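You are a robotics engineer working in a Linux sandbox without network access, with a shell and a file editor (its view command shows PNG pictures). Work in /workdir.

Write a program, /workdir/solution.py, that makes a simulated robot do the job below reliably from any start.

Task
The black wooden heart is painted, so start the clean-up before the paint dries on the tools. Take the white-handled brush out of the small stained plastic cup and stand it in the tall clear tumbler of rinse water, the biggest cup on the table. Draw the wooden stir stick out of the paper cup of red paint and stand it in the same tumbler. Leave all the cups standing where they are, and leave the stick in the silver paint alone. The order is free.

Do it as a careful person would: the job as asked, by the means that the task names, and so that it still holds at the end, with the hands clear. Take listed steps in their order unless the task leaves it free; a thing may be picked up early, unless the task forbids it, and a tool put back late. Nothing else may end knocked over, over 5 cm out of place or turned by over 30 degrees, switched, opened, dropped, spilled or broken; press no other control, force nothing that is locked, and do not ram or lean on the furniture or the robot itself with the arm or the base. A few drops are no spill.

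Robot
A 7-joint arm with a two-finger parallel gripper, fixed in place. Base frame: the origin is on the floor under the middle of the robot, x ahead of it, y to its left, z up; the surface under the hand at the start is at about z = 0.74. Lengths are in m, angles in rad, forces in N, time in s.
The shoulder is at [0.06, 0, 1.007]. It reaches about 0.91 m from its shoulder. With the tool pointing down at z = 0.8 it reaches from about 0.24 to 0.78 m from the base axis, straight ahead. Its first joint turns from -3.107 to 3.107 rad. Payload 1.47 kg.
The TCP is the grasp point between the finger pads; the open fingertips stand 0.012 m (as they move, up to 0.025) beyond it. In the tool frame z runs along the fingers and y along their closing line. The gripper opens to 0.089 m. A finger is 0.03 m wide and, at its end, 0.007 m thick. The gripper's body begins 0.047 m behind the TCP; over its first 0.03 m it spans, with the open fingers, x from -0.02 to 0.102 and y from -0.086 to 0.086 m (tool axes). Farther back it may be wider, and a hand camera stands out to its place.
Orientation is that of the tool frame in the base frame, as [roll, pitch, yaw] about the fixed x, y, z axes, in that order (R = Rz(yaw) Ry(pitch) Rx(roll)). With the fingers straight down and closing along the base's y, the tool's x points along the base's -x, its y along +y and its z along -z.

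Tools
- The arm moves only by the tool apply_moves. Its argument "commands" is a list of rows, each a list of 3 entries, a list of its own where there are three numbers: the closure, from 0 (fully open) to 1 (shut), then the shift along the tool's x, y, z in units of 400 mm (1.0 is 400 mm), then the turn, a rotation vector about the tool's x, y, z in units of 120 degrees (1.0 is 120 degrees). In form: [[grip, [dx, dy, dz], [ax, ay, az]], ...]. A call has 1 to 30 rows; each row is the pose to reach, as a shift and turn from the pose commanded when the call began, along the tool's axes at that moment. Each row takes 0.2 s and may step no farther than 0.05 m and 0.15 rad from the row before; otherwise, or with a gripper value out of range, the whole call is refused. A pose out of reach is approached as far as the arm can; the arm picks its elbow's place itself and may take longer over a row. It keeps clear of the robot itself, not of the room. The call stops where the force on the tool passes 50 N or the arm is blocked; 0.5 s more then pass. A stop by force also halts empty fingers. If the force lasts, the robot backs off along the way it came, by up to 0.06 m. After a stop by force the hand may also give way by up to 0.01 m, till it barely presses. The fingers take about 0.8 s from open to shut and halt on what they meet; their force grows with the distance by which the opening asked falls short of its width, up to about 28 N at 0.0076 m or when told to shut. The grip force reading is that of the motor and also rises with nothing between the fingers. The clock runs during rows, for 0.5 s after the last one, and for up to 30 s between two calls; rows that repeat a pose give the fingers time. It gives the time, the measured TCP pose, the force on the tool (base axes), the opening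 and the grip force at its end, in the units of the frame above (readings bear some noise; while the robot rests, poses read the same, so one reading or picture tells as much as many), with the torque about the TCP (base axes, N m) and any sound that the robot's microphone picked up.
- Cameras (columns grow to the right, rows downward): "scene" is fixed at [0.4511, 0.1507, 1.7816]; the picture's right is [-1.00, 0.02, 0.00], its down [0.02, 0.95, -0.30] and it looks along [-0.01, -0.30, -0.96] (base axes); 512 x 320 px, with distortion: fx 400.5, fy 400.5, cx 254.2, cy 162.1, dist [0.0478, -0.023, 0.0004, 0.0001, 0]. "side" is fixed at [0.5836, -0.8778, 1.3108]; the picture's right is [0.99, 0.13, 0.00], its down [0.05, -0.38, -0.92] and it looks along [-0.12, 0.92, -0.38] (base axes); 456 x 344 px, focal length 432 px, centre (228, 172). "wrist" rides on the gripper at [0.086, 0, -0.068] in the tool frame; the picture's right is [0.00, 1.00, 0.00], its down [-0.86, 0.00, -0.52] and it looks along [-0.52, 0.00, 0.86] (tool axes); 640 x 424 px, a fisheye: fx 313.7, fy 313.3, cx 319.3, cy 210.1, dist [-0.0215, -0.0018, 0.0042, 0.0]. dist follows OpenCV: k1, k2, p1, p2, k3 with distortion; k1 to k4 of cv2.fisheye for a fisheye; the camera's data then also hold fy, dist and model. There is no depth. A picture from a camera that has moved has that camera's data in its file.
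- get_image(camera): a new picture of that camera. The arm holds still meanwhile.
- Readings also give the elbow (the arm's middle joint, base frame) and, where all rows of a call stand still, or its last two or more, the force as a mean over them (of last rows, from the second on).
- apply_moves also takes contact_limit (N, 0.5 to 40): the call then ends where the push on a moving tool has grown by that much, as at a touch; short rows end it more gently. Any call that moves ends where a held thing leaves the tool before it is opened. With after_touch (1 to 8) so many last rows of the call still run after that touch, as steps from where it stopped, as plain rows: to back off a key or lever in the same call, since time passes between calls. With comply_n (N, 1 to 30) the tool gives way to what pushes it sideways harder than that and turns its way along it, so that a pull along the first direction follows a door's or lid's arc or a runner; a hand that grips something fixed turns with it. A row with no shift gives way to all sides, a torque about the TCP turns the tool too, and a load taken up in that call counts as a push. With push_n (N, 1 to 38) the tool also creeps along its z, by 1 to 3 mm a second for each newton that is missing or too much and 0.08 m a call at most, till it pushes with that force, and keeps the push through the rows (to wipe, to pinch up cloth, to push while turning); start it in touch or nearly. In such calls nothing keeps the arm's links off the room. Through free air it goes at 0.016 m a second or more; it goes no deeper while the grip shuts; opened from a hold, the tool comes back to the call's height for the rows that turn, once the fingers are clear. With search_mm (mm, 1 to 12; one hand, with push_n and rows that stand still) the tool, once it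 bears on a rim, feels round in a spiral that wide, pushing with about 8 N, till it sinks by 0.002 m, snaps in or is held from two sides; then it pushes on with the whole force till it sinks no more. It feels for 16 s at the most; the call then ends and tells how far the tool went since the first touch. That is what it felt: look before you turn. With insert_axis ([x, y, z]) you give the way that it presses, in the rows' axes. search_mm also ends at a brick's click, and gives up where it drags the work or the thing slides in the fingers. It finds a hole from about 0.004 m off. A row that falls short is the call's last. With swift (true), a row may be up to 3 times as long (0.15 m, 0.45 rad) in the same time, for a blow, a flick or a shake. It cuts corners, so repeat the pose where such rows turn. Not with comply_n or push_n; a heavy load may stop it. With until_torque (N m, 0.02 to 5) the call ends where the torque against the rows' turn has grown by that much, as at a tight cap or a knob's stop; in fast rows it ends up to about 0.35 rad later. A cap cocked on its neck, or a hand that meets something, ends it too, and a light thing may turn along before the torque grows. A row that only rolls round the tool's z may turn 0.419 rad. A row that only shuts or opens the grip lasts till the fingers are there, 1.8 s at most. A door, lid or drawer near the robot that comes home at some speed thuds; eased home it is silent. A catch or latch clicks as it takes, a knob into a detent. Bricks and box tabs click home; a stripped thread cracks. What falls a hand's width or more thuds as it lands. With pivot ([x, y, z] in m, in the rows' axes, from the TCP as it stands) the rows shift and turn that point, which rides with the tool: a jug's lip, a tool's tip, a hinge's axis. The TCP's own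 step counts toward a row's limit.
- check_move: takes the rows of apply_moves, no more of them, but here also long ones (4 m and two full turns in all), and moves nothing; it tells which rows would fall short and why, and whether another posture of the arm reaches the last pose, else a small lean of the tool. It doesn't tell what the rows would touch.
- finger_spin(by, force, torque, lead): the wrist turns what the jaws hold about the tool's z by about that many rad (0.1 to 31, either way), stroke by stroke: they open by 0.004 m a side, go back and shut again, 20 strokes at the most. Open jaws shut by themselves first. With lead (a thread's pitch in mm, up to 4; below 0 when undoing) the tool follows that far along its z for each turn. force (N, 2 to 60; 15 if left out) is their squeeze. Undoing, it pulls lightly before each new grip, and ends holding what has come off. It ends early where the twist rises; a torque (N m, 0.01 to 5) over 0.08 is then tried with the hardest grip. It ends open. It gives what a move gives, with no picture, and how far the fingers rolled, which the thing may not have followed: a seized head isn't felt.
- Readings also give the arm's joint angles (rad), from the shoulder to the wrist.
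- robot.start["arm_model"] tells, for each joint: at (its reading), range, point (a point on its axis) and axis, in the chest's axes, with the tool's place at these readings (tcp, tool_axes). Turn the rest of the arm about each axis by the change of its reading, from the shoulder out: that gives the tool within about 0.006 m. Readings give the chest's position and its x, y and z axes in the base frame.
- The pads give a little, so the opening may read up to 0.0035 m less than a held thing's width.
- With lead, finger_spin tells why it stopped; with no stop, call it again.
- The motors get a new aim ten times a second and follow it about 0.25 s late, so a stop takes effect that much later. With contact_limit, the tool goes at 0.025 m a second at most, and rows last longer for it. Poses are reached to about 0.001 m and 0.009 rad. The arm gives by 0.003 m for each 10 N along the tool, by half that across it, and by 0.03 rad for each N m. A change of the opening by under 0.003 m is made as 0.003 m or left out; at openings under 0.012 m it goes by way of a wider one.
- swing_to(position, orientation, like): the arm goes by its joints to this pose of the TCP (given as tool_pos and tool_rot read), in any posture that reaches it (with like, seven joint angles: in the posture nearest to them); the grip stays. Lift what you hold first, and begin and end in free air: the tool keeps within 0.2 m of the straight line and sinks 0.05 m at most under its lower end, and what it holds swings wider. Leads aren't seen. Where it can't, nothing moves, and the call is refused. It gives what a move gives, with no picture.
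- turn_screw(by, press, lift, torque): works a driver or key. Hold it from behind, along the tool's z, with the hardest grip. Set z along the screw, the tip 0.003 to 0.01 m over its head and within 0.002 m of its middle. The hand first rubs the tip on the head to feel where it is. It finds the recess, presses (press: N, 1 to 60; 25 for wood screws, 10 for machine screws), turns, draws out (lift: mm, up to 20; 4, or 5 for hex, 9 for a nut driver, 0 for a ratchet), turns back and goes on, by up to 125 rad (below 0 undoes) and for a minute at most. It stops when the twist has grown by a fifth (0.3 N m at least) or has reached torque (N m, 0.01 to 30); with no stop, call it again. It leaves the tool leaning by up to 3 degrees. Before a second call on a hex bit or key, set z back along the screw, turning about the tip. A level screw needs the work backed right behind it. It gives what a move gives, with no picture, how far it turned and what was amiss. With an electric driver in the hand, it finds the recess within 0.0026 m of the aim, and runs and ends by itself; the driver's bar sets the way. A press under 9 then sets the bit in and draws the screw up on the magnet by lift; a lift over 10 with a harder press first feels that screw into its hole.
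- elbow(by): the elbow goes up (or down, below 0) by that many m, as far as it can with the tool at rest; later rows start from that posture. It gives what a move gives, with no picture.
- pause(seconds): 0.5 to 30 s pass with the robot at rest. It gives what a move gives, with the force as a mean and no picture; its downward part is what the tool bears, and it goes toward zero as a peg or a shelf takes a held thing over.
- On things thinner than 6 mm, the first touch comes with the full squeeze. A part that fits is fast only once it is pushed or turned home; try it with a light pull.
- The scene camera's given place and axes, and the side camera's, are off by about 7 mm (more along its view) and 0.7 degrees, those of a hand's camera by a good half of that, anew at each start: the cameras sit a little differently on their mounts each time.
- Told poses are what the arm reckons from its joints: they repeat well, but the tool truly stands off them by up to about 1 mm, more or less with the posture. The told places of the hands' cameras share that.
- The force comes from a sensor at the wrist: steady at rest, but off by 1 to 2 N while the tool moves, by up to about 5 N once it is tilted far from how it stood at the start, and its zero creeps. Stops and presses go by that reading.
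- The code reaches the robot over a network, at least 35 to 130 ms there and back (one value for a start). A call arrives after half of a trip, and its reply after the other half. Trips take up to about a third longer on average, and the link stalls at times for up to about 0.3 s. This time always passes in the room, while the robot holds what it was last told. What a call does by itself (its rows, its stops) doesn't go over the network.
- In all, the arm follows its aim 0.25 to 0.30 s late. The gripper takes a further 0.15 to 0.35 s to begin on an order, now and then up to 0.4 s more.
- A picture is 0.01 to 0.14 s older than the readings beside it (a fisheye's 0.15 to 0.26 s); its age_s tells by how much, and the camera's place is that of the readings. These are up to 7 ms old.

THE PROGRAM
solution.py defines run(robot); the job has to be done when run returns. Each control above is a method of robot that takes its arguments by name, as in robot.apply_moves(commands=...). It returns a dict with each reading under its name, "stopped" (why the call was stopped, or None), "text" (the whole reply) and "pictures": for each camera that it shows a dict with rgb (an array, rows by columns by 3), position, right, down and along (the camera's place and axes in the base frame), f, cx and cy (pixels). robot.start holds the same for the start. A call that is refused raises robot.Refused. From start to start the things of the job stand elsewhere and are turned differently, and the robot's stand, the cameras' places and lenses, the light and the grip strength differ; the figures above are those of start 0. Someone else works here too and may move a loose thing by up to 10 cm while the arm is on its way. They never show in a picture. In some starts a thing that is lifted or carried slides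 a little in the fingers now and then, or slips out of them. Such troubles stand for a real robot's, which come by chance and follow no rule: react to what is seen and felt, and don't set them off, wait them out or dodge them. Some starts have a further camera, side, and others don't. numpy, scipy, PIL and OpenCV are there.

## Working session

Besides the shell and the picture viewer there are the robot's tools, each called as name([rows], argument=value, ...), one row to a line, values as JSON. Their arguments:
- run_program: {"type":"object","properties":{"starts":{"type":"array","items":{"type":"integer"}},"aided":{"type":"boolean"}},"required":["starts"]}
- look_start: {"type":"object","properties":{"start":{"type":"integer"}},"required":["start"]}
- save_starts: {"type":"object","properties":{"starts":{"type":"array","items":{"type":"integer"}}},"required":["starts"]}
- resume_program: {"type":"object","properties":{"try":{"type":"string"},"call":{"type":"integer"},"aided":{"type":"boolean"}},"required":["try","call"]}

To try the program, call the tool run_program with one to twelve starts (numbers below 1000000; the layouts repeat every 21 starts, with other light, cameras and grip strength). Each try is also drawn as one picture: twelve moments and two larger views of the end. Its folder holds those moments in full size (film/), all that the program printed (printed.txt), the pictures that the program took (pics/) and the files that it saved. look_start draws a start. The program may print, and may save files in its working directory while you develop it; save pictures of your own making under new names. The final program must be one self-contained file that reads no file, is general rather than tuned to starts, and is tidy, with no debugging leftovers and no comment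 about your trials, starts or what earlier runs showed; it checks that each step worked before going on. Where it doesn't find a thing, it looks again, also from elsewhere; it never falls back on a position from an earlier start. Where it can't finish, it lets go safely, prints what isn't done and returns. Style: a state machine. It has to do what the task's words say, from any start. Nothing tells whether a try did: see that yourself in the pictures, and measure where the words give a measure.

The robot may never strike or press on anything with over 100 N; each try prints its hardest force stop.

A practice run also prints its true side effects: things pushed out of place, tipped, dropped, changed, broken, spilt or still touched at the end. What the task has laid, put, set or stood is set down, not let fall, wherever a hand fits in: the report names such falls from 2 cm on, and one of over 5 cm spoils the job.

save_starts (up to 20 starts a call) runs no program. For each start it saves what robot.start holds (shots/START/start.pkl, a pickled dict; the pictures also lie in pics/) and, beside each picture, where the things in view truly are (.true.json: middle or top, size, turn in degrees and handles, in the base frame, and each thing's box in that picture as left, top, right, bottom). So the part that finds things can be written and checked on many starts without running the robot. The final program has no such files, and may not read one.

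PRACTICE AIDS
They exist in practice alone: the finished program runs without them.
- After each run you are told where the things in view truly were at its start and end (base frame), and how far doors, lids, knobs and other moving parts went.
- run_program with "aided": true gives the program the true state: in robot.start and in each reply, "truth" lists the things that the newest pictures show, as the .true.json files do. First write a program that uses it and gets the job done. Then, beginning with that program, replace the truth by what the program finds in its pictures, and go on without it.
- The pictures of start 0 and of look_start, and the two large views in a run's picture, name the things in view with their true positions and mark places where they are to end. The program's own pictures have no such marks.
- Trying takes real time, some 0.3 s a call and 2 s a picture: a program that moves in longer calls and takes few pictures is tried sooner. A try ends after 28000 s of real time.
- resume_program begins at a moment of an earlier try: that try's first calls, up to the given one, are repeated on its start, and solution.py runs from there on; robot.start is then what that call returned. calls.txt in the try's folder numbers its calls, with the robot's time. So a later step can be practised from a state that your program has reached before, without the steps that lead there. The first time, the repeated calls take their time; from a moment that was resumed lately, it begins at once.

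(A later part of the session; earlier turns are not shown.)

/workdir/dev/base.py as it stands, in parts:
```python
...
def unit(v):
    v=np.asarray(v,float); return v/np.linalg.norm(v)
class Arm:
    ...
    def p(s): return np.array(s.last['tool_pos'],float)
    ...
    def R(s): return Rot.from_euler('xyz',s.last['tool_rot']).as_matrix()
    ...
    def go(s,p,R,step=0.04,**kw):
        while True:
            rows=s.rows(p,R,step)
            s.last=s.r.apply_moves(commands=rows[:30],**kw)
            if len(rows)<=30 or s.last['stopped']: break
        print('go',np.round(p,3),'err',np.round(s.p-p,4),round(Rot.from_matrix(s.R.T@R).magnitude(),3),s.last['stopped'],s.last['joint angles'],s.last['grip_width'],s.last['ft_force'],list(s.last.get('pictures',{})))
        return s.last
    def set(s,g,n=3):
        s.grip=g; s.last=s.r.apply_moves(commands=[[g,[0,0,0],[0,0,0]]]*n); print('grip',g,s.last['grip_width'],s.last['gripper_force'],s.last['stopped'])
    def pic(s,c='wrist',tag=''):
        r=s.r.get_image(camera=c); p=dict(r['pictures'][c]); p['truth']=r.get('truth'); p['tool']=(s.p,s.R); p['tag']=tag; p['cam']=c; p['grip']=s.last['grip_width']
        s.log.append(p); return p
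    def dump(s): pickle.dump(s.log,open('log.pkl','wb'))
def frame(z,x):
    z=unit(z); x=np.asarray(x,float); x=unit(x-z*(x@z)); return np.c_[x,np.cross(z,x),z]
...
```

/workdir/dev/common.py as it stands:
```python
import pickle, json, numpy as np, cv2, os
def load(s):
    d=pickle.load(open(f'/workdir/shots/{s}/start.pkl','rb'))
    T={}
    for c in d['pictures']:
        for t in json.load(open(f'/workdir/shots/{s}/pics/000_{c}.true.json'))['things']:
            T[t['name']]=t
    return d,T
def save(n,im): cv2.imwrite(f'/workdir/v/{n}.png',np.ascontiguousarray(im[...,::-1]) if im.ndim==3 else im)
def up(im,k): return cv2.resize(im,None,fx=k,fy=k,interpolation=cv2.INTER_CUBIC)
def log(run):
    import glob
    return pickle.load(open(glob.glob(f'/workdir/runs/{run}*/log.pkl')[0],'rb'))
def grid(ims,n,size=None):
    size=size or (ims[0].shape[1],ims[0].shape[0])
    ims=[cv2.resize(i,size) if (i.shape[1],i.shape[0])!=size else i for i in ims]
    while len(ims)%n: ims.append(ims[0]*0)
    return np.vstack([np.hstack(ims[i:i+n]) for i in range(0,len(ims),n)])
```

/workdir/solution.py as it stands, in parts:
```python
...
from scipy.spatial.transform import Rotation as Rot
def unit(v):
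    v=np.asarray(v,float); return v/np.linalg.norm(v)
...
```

View /workdir/v/e0.png

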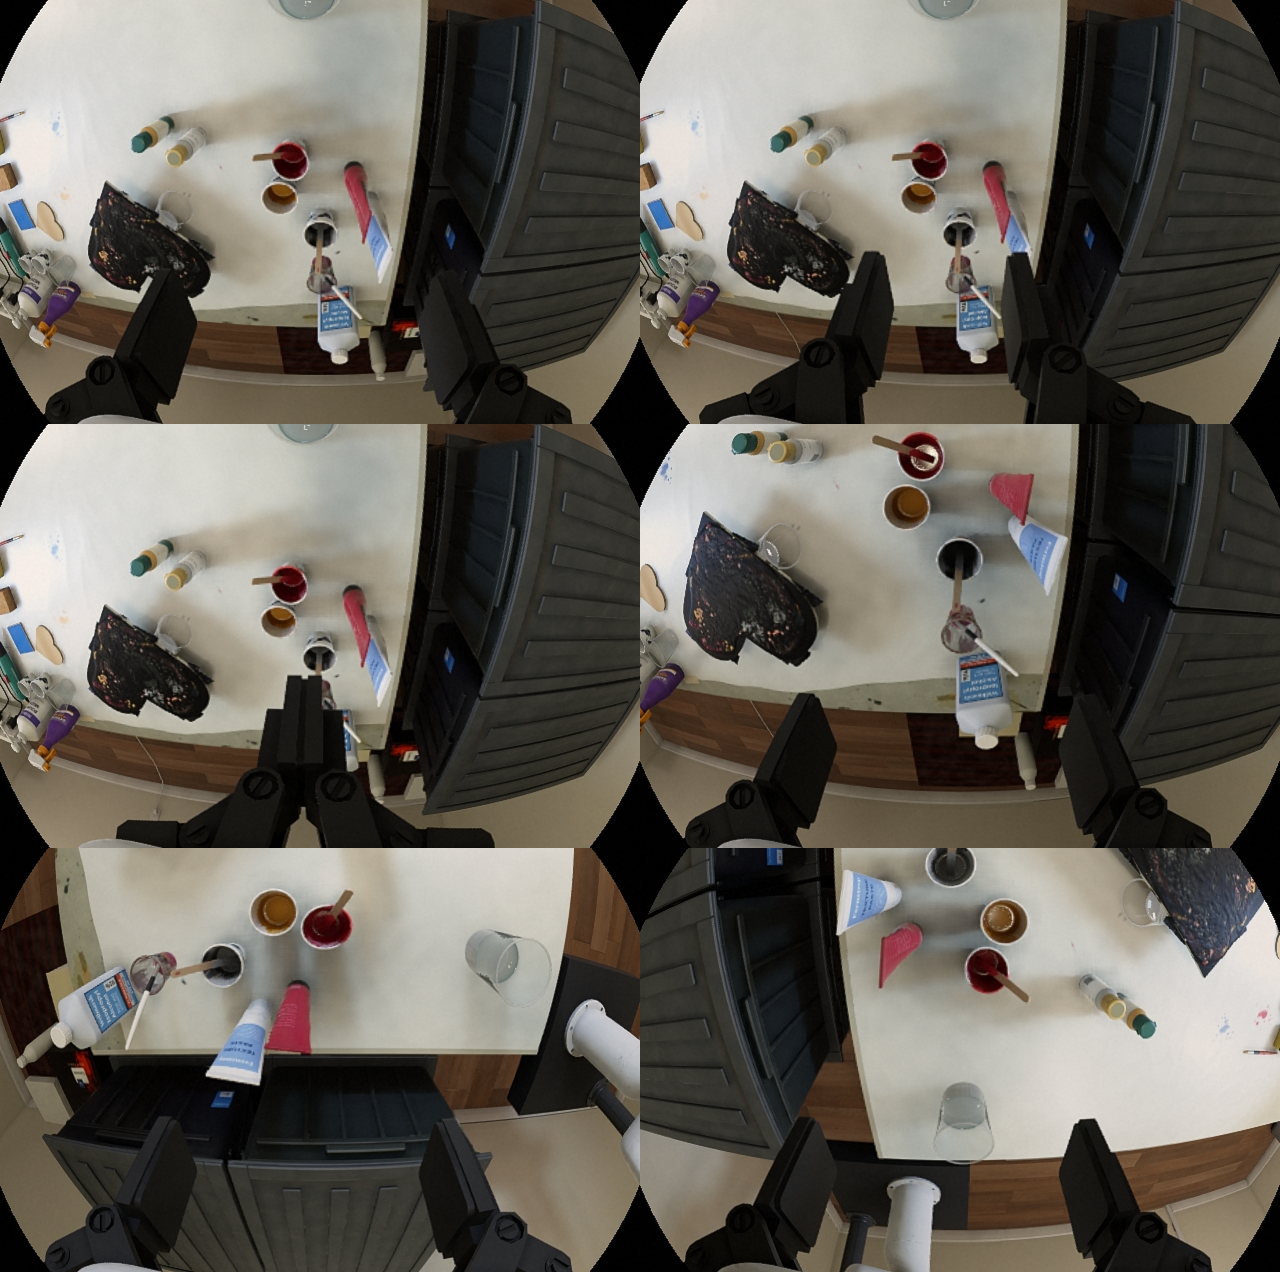

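View /workdir/v/e1.png

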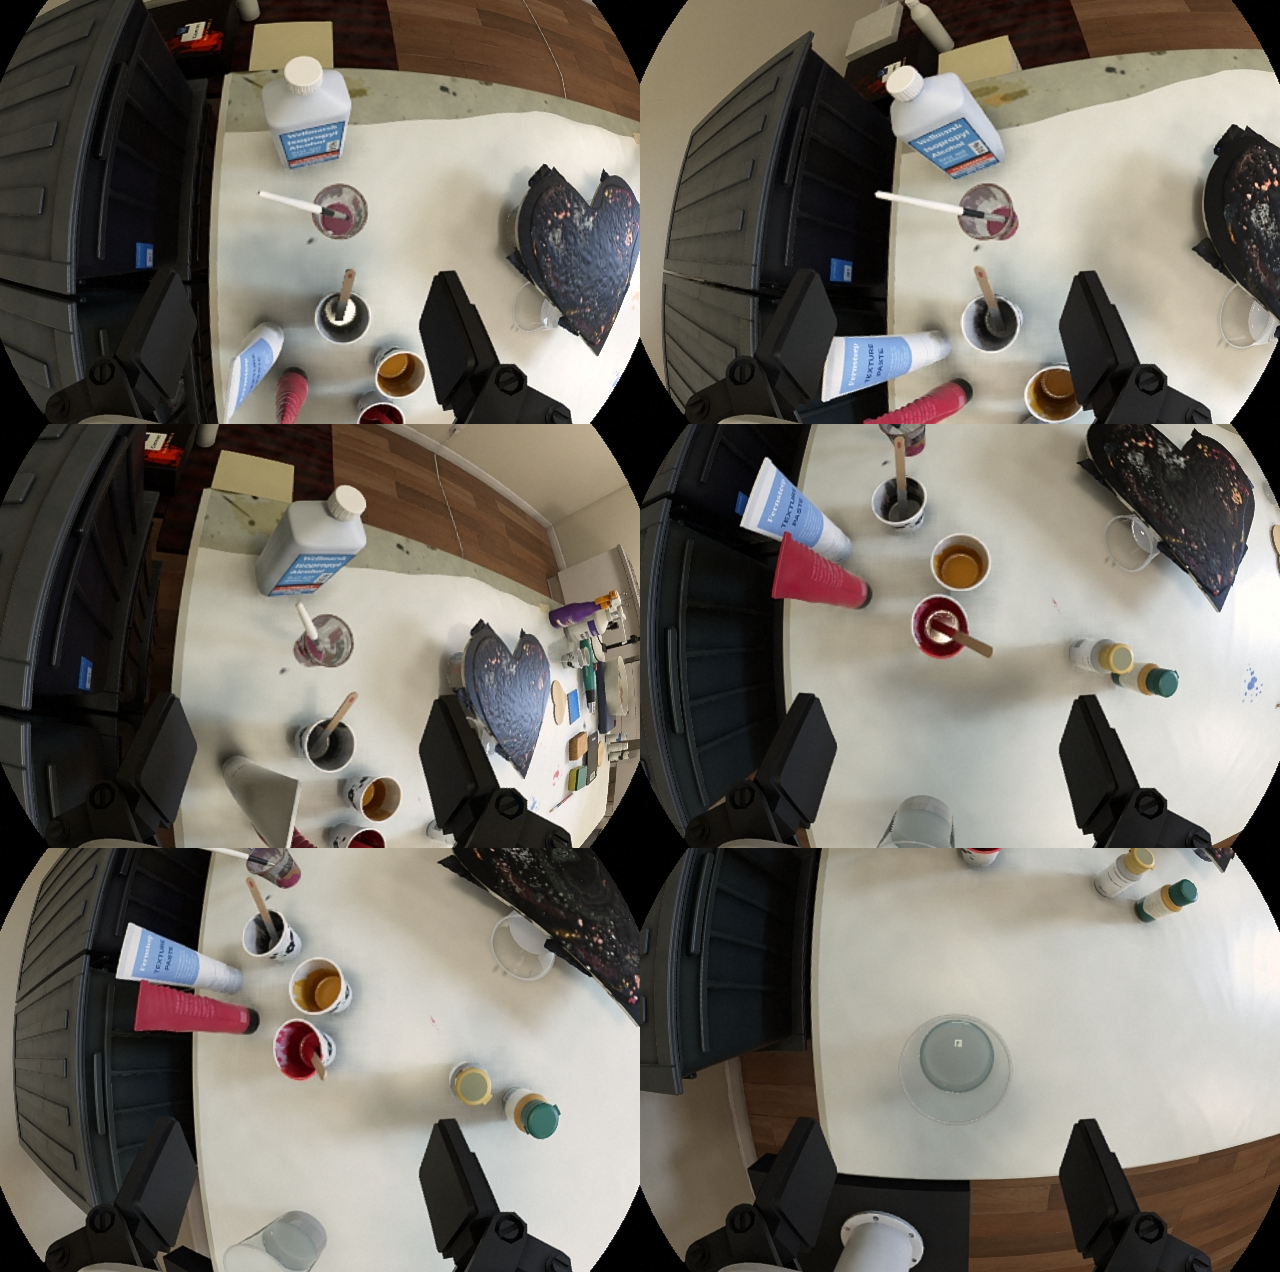

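View /workdir/v/e2.png

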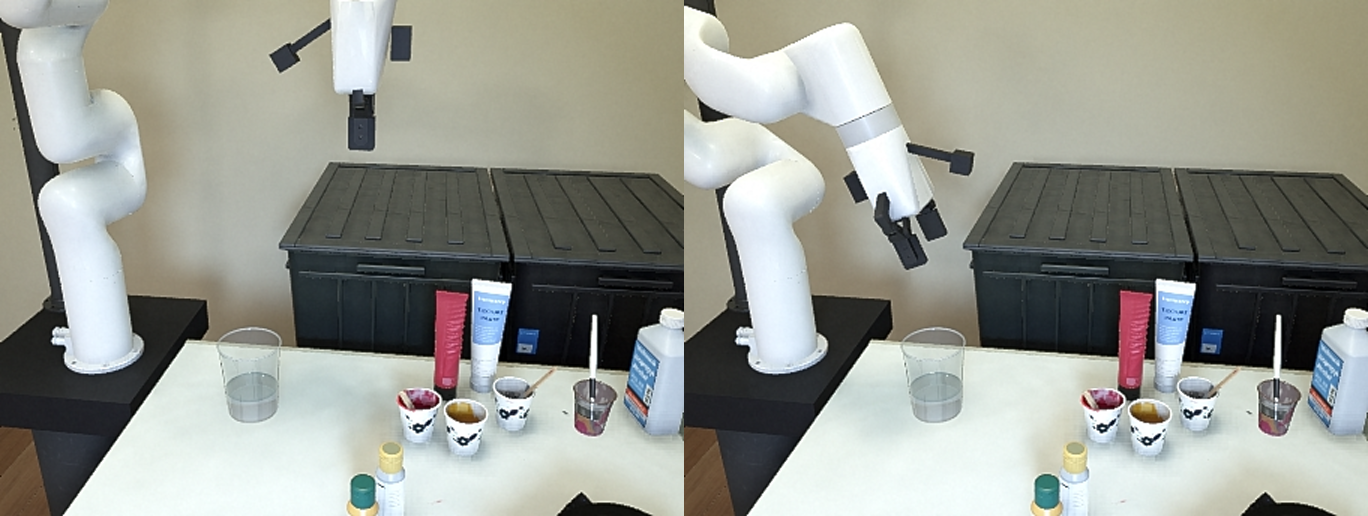

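```bash
cd /workdir; cat dev/base.py > solution.py; cat >> solution.py <<'E'
Z=np.array([0,0,1.0])
def run(robot):
    a=Arm(robot); T={}
    def upd(r):
        tr=r['truth']; tr=tr['things'] if isinstance(tr,dict) else tr
        for t in tr: T[t['name']]=t
        return {t['name']:t for t in tr}
    def see(tag,name,cams=('wrist',)):
        now={}
        for c in cams: now.update(upd(a.pic(c,tag)))
        t=now.get(name)
        if t: print('  ',tag,a.last['time_s'],name,t['centre'],t['yaw'],t['tilt'],t['foot_top_z'],'in tool',np.round(a.R.T@(t['centre']-a.p),4),'cup',T['rinse cup']['centre'])
        else: print('  ',tag,name,'not seen')
    def axis(t):
        az=np.radians(t['yaw']-90); k=np.radians(t['tilt']); return np.array([np.cos(az)*np.sin(k),np.sin(az)*np.sin(k),np.cos(k)])
    upd(robot.start)
    a.go([0.5,-0.12,1.1],frame([0,0,-1],[0,-1,0])); see('survey','red stir stick')
    for name,L in (('red stir stick',0.114),('art brush',0.16)):
        t=T[name]; u=axis(t); top=t['centre']+u*L/2
        if L<0.15:
            z=-unit(u+Z*0.6); w=unit(np.cross(u,Z)); R=frame(z,Z); G=top-u*0.012
        else:
            h=np.array([1.,0,0]); h=unit(h-u*(h@u)); k=np.radians(40); R=frame(np.sin(k)*h-np.cos(k)*u,u); G=top-u*0.025
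        a.grip=0.55
        a.go(G+Z*0.16-R[:,2]*0.03,R); a.go(G-R[:,2]*0.06,R); see('pre',name)
        t=T[name]; G=G+(t['centre']+u*L/2-top); top=t['centre']+u*L/2
        a.go(G-R[:,2]*0.06,R)
        a.go(G,R,0.015); a.set(1.0); see('held',name)
        foot=R.T@(top-u*L-G); ut=R.T@u
        a.go(G+u*0.075+Z*0.01,R,0.015); see('out',name,('wrist','side'))
        P=a.p.copy(); P[2]=1.08 if L>0.15 else 1.0
        a.go(P,R); see('up',name)
        C=np.array(T['rinse cup']['centre']); C[2]=0.745
        if L<0.15: R2=frame([0,0,-1],R[:,0])
        else:
            r=unit([C[0],C[1],0]); k=np.radians(30); R2=frame(np.sin(k)*r-np.cos(k)*Z,Z)
        def tgt(): return C-R2@foot*[0.5,0.5,1]+(0 if L<0.15 else 0.017*R2[:,1])
        Q=tgt(); Q[2]=P[2]; a.go((P+Q)/2,Rot.concatenate([Rot.from_matrix(R),Rot.from_matrix(R2)]).mean().as_matrix()); see('mid',name,('wrist','side')); a.go(Q,R2); see('over',name,('wrist','scene'))
        C=np.array(T['rinse cup']['centre']); C[2]=0.745
        Q=tgt(); a.go(Q+Z*0.125,R2); a.go(Q+Z*0.025,R2,0.02); see('in',name)
        a.go(Q-Z*0.01,R2,0.003,contact_limit=2.5); see('down',name,('wrist','side'))
        a.set(0.75); a.go(a.p+Z*0.1,R2,0.02); see('end',name,('wrist','side'))
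        a.go(a.p+Z*0.1,R2)
    a.dump()
E
```

```text
(no output)
```

run_program(starts=[0,2], aided=true)

```text
start 0: the program ran to its end; ended at 57 s after 60 calls; force stops 0; side effects: none; picture: runs/004_start0/film.png
truly, at the start (base frame, m): art brush middle [0.822, -0.067, 0.814], turned 179.0 degrees; rinse cup middle [0.346, -0.113, 0.795], turned -153.0 degrees; red stir stick middle [0.577, -0.154, 0.791], turned -20.0 degrees; pearl paint flip lid middle [0.557, -0.298, 0.836], turned to -0.0 degrees (shut 0.0, open 150.0); pearl paint cap middle [0.557, -0.298, 0.824], turned -5.0 degrees; gold paint flip lid middle [0.532, -0.354, 0.836], turned to -0.0 degrees (shut 0.0, open 150.0); gold paint cap middle [0.532, -0.354, 0.824], turned -1.0 degrees; pearl paint bottle middle [0.557, -0.298, 0.784], turned -5.0 degrees; red paint tube middle [0.623, -0.04, 0.83], turned 173.0 degrees; gold paint bottle middle [0.532, -0.354, 0.784], turned -1.0 degrees; red paint cup middle [0.585, -0.139, 0.768], turned -6.0 degrees; gold paint cup middle [0.647, -0.158, 0.768], turned -10.0 degrees; texture paste tube middle [0.68, -0.011, 0.837], turned 169.0 degrees
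truly, at the end (base frame, m): art brush middle [0.358, -0.112, 0.813], turned 118.0 degrees; rinse cup middle [0.346, -0.113, 0.795], turned -153.0 degrees; red stir stick middle [0.358, -0.115, 0.792], turned -18.0 degrees; pearl paint flip lid middle [0.557, -0.298, 0.836], turned to -0.0 degrees (shut 0.0, open 150.0); pearl paint cap middle [0.557, -0.298, 0.824], turned -5.0 degrees; gold paint flip lid middle [0.532, -0.354, 0.836], turned to -0.0 degrees (shut 0.0, open 150.0); gold paint cap middle [0.532, -0.354, 0.824], turned -1.0 degrees; red paint tube middle [0.623, -0.04, 0.83], turned 173.0 degrees; red paint cup middle [0.585, -0.138, 0.768], turned -5.0 degrees; pearl paint bottle middle [0.557, -0.298, 0.784], turned -5.0 degrees; gold paint bottle middle [0.532, -0.354, 0.784], turned -1.0 degrees; texture paste tube middle [0.679, -0.011, 0.837], turned 170.0 degrees; gold paint cup middle [0.647, -0.158, 0.768], turned -10.0 degrees; tube cap middle [0.623, -0.04, 0.751], turned 173.0 degrees
truly, parts that move: pearl paint flip lid turns from 0 (shut) to 150 (open) degrees: -0 at the start, -0 to -0 on the way, -0 at the end; gold paint flip lid turns from 0 (shut) to 150 (open) degrees: -0 at the start, -0 to -0 on the way, -0 at the end
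sh [0.822, -0.067, 0.814] 179.0 30 [0.743, 0.886] in tool [-0.0357 -0.0008  0.0422] cup [0.346, -0.113, 0.795]
go [ 0.823 -0.002  0.937] err [ 0.0002 -0.0003  0.0003] 0.005 None [0.028, 0.691, 0.051, 1.414, -1.058, 0.546, 0.668] 0.0072 [0.6, -0.5, 0.3] []
   out 41.4 art brush [0.823, -0.029, 0.889] 179.0 30 [0.817, 0.961] in tool [-0.035  -0.0009  0.0422] cup [0.346, -0.113, 0.795]
go [ 0.823 -0.002  1.08 ] err [-0.0006  0.0007 -0.0005] 0.005 None [-0.012, 0.571, 0.157, 1.25, -0.833, 0.766, 0.346] 0.0068 [0.5, -0.8, 0.5] []
   up 43.0 art brush [0.822, -0.028, 1.032] 163.0 30 [0.96, 1.104] in tool [-0.0351 -0.001   0.0415] cup [0.346, -0.113, 0.795]
go [ 0.588 -0.068  1.08 ] err [-0.0004 -0.0008 -0.0006] 0.003 None [-0.168, -0.23, 0.096, 2.215, -0.442, 0.574, 0.302] 0.0068 [0.6, -0.8, 0.2] []
   mid 45.1 art brush [0.581, -0.081, 1.027] 152.0 15 [0.948, 1.105] in tool [-0.0352 -0.0002  0.0413] cup [0.346, -0.113, 0.795]
go [ 0.352 -0.133  1.08 ] err [ 0.0008  0.0015 -0.0002] 0.006 None [-0.209, -1.007, -0.18, 2.653, -0.162, 0.967, 0.03] 0.0068 [0.3, 0.0, 0.2] []
   over 47.2 art brush [0.343, -0.128, 1.027] 142.0 9 [0.947, 1.107] in tool [-0.0352  0.0002  0.0406] cup [0.346, -0.113, 0.795]
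go [ 0.352 -0.133  1.003] err [-0.0001 -0.0009  0.0008] 0.004 None [-0.244, -1.014, -0.213, 2.873, -0.204, 0.754, 0.023] 0.0068 [0.6, 0.0, 0.1] []
go [ 0.352 -0.133  0.903] err [-0.0011 -0.0004 -0.0004] 0.005 None [-0.298, -0.826, -0.271, 3.098, -0.267, 0.347, 0.003] 0.0068 [0.4, -0.6, 0.2] []
   in 50.1 art brush [0.341, -0.13, 0.849] 142.0 9 [0.769, 0.929] in tool [-0.0356 -0.0002  0.0412] cup [0.346, -0.113, 0.795]
go [ 0.352 -0.133  0.868] err [ 0.0008 -0.0002  0.0086] 0.008 stopped in row 11: the force on the tool changed by as much as was asked; the commanded pose now lies on the row's line, as far along as the tool got [-0.307, -0.695, -0.279, 3.128, -0.279, 0.187, 0.0] 0.0068 [0.4, -0.3, 1.0] []
   down 53.0 art brush [0.343, -0.13, 0.823] 142.0 10 [0.743, 0.903] in tool [-0.0355 -0.0001  0.0413] cup [0.346, -0.113, 0.795]
grip 0.75 0.022 0.1 None
go [ 0.353 -0.133  0.976] err [-0.0004  0.0005 -0.0002] 0.01 None [-0.257, -0.998, -0.23, 2.948, -0.209, 0.658, 0.016] 0.022 [0.7, -0.2, 0.2] []
   end 56.2 art brush [0.358, -0.112, 0.813] 118.0 32 [0.742, 0.884] in tool [-0.0833 -0.0199  0.1406] cup [0.346, -0.113, 0.795]
go [ 0.352 -0.132  1.076] err [ 0.0005 -0.0006 -0.0002] 0.004 None [-0.222, -1.005, -0.175, 2.663, -0.162, 0.955, 0.023] 0.022 [0.4, -0.1, 0.2] []

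start 2: the program ran to its end; ended at 62 s after 60 calls; force stops 0; side effects: none; picture: runs/004_start2/film.png
truly, at the start (base frame, m): art brush middle [0.872, -0.067, 0.814], turned 179.0 degrees; rinse cup middle [0.294, -0.139, 0.795], turned 117.0 degrees; red stir stick middle [0.627, -0.154, 0.791], turned -20.0 degrees; gold paint flip lid middle [0.582, -0.354, 0.836], turned to -0.0 degrees (shut 0.0, open 150.0); gold paint cap middle [0.582, -0.354, 0.824], turned -1.0 degrees
truly, at the end (base frame, m): art brush middle [0.306, -0.142, 0.813], turned 155.0 degrees; rinse cup middle [0.294, -0.139, 0.795], turned 117.0 degrees; red stir stick middle [0.308, -0.142, 0.792], turned 14.0 degrees; pearl paint flip lid middle [0.607, -0.298, 0.836], turned to -0.0 degrees (shut 0.0, open 150.0); gold paint flip lid middle [0.582, -0.354, 0.836], turned to -0.0 degrees (shut 0.0, open 150.0); pearl paint cap middle [0.607, -0.298, 0.824], turned -5.0 degrees; gold paint cap middle [0.582, -0.354, 0.824], turned -1.0 degrees
truly, parts that move: gold paint flip lid turns from 0 (shut) to 150 (open) degrees: -0 at the start, -0 to -0 on the way, -0 at the end; pearl paint flip lid turns from 0 (shut) to 150 (open) degrees: -0 at the start, -0 to -0 on the way, -0 at the end
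872, -0.067, 0.814] 179.0 30 [0.743, 0.886] in tool [-0.0347  0.      0.0421] cup [0.294, -0.139, 0.795]
go [ 0.873 -0.002  0.937] err [-0.0003  0.001  -0.0003] 0.004 None [-0.14, 0.934, 0.4, 1.068, -1.227, 0.749, 0.576] 0.0072 [0.8, 0.3, -0.8] []
   out 43.8 art brush [0.873, -0.028, 0.89] 180.0 30 [0.819, 0.961] in tool [-0.0339  0.0001  0.0415] cup [0.294, -0.139, 0.795]
go [ 8.73e-01 -1.00e-03  1.08e+00] err [-0.0013 -0.0002 -0.0001] 0.003 None [-0.119, 0.88, 0.52, 0.81, -1.087, 0.986, 0.29] 0.0072 [0.0, -0.2, 0.2] []
   up 45.5 art brush [0.872, -0.029, 1.034] 180.0 30 [0.963, 1.105] in tool [-0.0338  0.001   0.0416] cup [0.294, -0.139, 0.795]
go [ 0.585 -0.08   1.08 ] err [ 0.0003 -0.0008  0.0003] 0.004 None [-0.625, -0.265, 0.504, 2.222, -0.284, 0.55, 0.232] 0.0072 [0.3, -0.6, -0.2] []
   mid 47.9 art brush [0.58, -0.094, 1.027] 167.0 15 [0.949, 1.106] in tool [-0.0347  0.0001  0.0428] cup [0.294, -0.139, 0.795]
go [ 0.297 -0.159  1.08 ] err [ 0.0003  0.0014 -0.0006] 0.003 None [-0.541, -1.143, -0.079, 2.705, 0.009, 1.059, -0.155] 0.0072 [0.6, 0.2, -0.2] []
   over 50.4 art brush [0.29, -0.154, 1.025] 154.0 10 [0.946, 1.105] in tool [-0.0346 -0.0002  0.0428] cup [0.294, -0.139, 0.795]
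go [ 0.297 -0.159  1.003] err [ 0.0001 -0.0004  0.0003] 0.003 None [-0.553, -1.192, -0.101, 2.939, -0.007, 0.876, -0.173] 0.0072 [0.1, -0.1, 0.5] []
go [ 0.297 -0.159  0.903] err [-0.0003 -0.0005 -0.    ] 0.006 None [0.051, -1.487, -0.972, 3.098, -1.23, 1.051, 0.538] 0.0072 [0.0, -0.1, 0.1] []
   in 54.3 art brush [0.289, -0.156, 0.849] 154.0 10 [0.77, 0.929] in tool [-0.0346 -0.0002  0.0423] cup [0.294, -0.139, 0.795]
go [ 0.297 -0.159  0.868] err [-0.0003 -0.0004  0.0084] 0.006 stopped in row 11: the force on the tool changed by as much as was asked; the commanded pose now lies on the row's line, as far along as the tool got [0.014, -1.429, -1.11, 3.135, -1.379, 0.974, 0.553] 0.0072 [0.2, 0.0, 0.7] []
   down 57.2 art brush [0.289, -0.156, 0.823] 154.0 10 [0.744, 0.903] in tool [-0.0343 -0.0001  0.0418] cup [0.294, -0.139, 0.795]
grip 0.75 0.0219 0.0 None
go [ 0.297 -0.16   0.976] err [0.0004 0.0007 0.0001] 0.006 None [0.18, -1.517, -0.695, 2.941, -0.949, 1.206, 0.525] 0.0219 [0.2, 0.0, -0.3] []
   end 60.5 art brush [0.306, -0.142, 0.813] 155.0 32 [0.742, 0.883] in tool [-0.0818 -0.0183  0.1416] cup [0.294, -0.139, 0.795]
go [ 0.297 -0.159  1.076] err [-0.0003  0.      0.0002] 0.005 None [0.312, -1.391, -0.475, 2.656, -0.747, 1.368, 0.522] 0.0219 [0.5, 0.0, 0.0] []
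```

View /workdir/runs/004_start0/film.png

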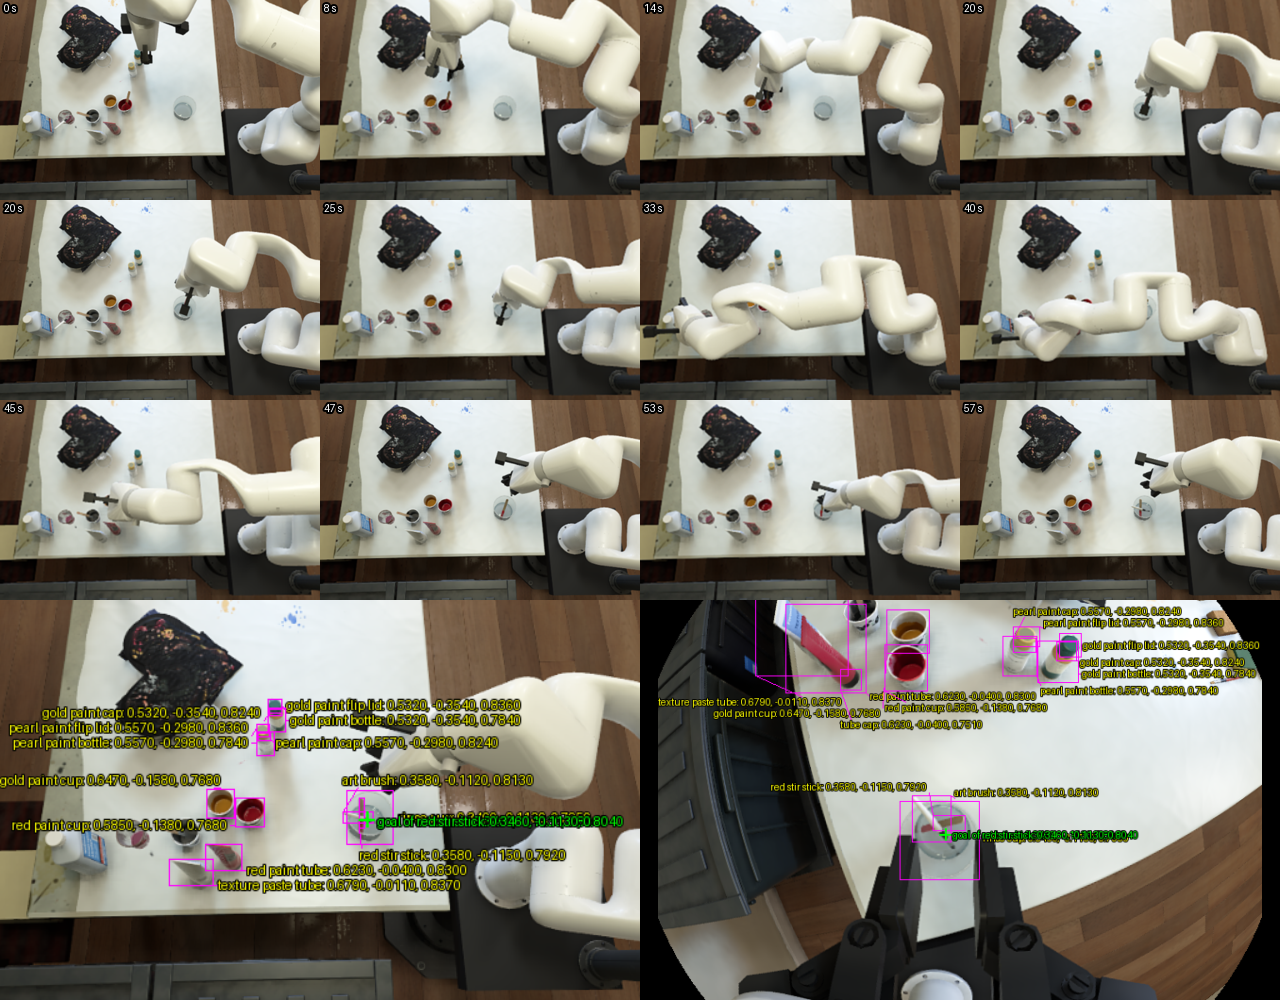

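```bash
cd /workdir; grep -v '^go' runs/004_start0/printed.txt | cut -c1-170; cd dev; python3 -c "
from common import *
L=log('004_start0')
W=[l for l in L if l['cam']=='wrist']
print([l['tag'] for l in W])
save('e0',grid([W[i]['rgb'] for i in (1,2,3,6,7,9,10,11,12,15,16,18)],3,(533,353)))
"
```

```text
   survey 3.2 red stir stick [0.577, -0.154, 0.791] -20.0 36 [0.744, 0.838] in tool [ 0.0329 -0.0776  0.3097] cup [0.346, -0.113, 0.795]
   pre 9.8 red stir stick [0.577, -0.154, 0.791] -20.0 36 [0.744, 0.838] in tool [0.0107 0.0003 0.1034] cup [0.346, -0.113, 0.795]
grip 1.0 0.0095 27.8 None
   held 13.9 red stir stick [0.576, -0.154, 0.791] -19.0 36 [0.744, 0.838] in tool [ 0.0101 -0.0007  0.0444] cup [0.346, -0.113, 0.795]
   out 15.8 red stir stick [0.562, -0.195, 0.861] -19.0 36 [0.814, 0.908] in tool [ 0.0106 -0.0001  0.0441] cup [0.346, -0.113, 0.795]
   up 17.2 red stir stick [0.561, -0.195, 0.961] -19.0 35 [0.914, 1.009] in tool [ 0.0091 -0.0006  0.0459] cup [0.346, -0.113, 0.795]
   mid 18.5 red stir stick [0.453, -0.155, 0.954] -20.0 23 [0.902, 1.007] in tool [ 0.0081 -0.0008  0.0483] cup [0.346, -0.113, 0.795]
   over 19.9 red stir stick [0.345, -0.116, 0.951] -20.0 12 [0.895, 1.008] in tool [ 0.0088 -0.0005  0.0484] cup [0.346, -0.113, 0.795]
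   in 22.6 red stir stick [0.344, -0.116, 0.822] -19.0 11 [0.766, 0.878] in tool [ 0.0082 -0.0007  0.0473] cup [0.346, -0.113, 0.795]
   down 25.1 red stir stick [0.345, -0.116, 0.8] -20.0 12 [0.744, 0.856] in tool [ 0.0086 -0.0001  0.0475] cup [0.346, -0.113, 0.795]
grip 0.75 0.0224 0.0 None
   end 28.3 red stir stick [0.344, -0.115, 0.79] -23.0 37 [0.744, 0.837] in tool [ 0.0097 -0.0015  0.1577] cup [0.346, -0.113, 0.795]
   pre 34.7 art brush [0.822, -0.067, 0.814] 179.0 30 [0.743, 0.885] in tool [-0.0365 -0.0005  0.1033] cup [0.346, -0.113, 0.795]
grip 1.0 0.0072 27.6 None
   held 39.5 art brush [0.822, -0.067, 0.814] 179.0 30 [0.743, 0.886] in tool [-0.0357 -0.0008  0.0422] cup [0.346, -0.113, 0.795]
   out 41.4 art brush [0.823, -0.029, 0.889] 179.0 30 [0.817, 0.961] in tool [-0.035  -0.0009  0.0422] cup [0.346, -0.113, 0.795]
   up 43.0 art brush [0.822, -0.028, 1.032] 163.0 30 [0.96, 1.104] in tool [-0.0351 -0.001   0.0415] cup [0.346, -0.113, 0.795]
   mid 45.1 art brush [0.581, -0.081, 1.027] 152.0 15 [0.948, 1.105] in tool [-0.0352 -0.0002  0.0413] cup [0.346, -0.113, 0.795]
   over 47.2 art brush [0.343, -0.128, 1.027] 142.0 9 [0.947, 1.107] in tool [-0.0352  0.0002  0.0406] cup [0.346, -0.113, 0.795]
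   in 50.1 art brush [0.341, -0.13, 0.849] 142.0 9 [0.769, 0.929] in tool [-0.0356 -0.0002  0.0412] cup [0.346, -0.113, 0.795]
   down 53.0 art brush [0.343, -0.13, 0.823] 142.0 10 [0.743, 0.903] in tool [-0.0355 -0.0001  0.0413] cup [0.346, -0.113, 0.795]
grip 0.75 0.022 0.1 None
   end 56.2 art brush [0.358, -0.112, 0.813] 118.0 32 [0.742, 0.884] in tool [-0.0833 -0.0199  0.1406] cup [0.346, -0.113, 0.795]
['survey', 'pre', 'held', 'out', 'up', 'mid', 'over', 'in', 'down', 'end', 'pre', 'held', 'out', 'up', 'mid', 'over', 'in', 'down', 'end']
```

View /workdir/v/e0.png

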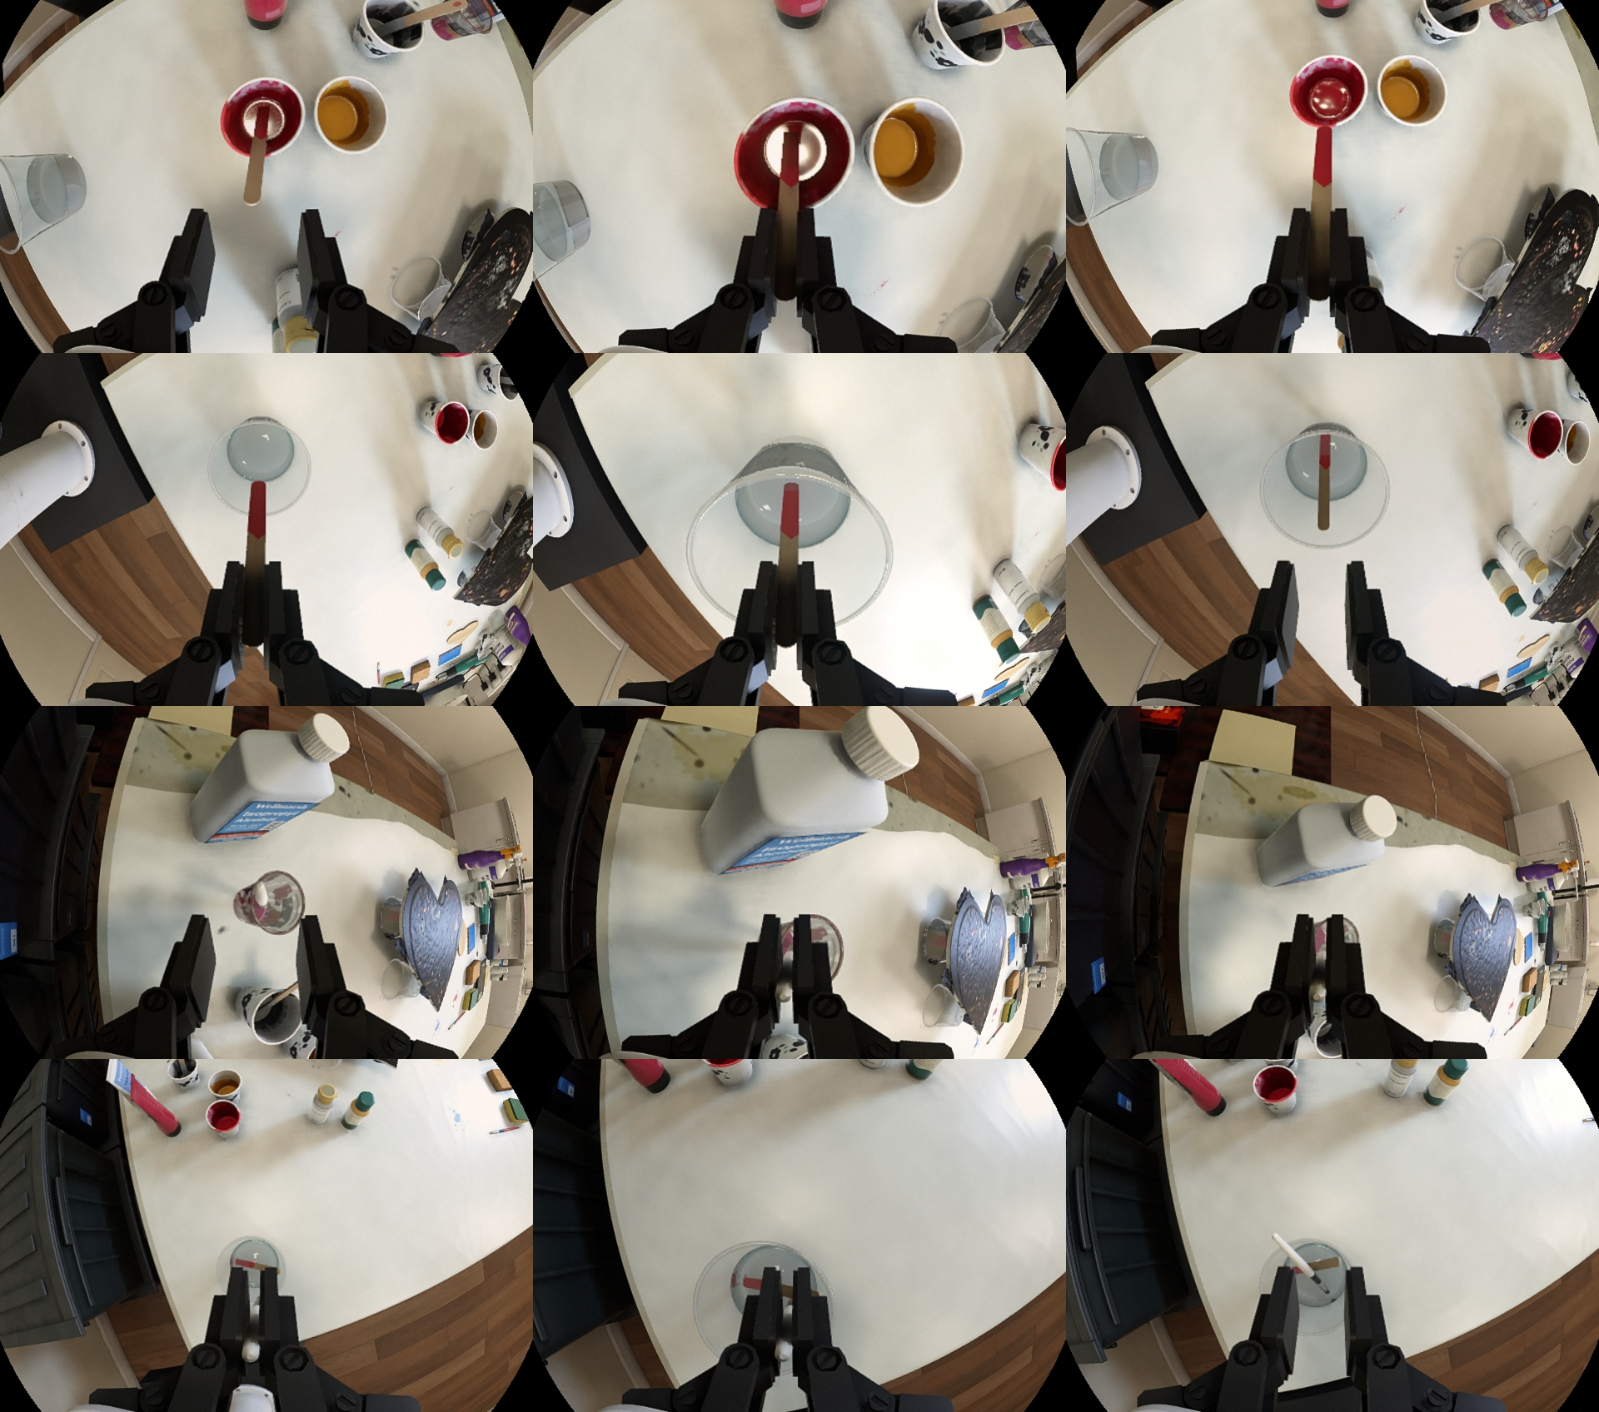

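```bash
cd /workdir; python3 - <<'E'
s=open('solution.py').read()
s=s.replace("def unit(v):","import builtins\ndef print(*a):\n    with open('dbg.txt','a') as f: builtins.print(*a,file=f)\ndef unit(v):",1)
s=s.replace("('wrist','side')","('wrist','scene')")
s=s.replace("G=top-u*0.025","G=top-u*0.018").replace("k=np.radians(40)","k=np.radians(35)")
s=s.replace("r=unit([C[0],C[1],0]); k=np.radians(30)","r=Rot.from_euler('z',-1.5).apply(unit([C[0],C[1],0])); k=np.radians(25)")
open('solution.py','w').write(s)
E
```

```text
(no output)
```

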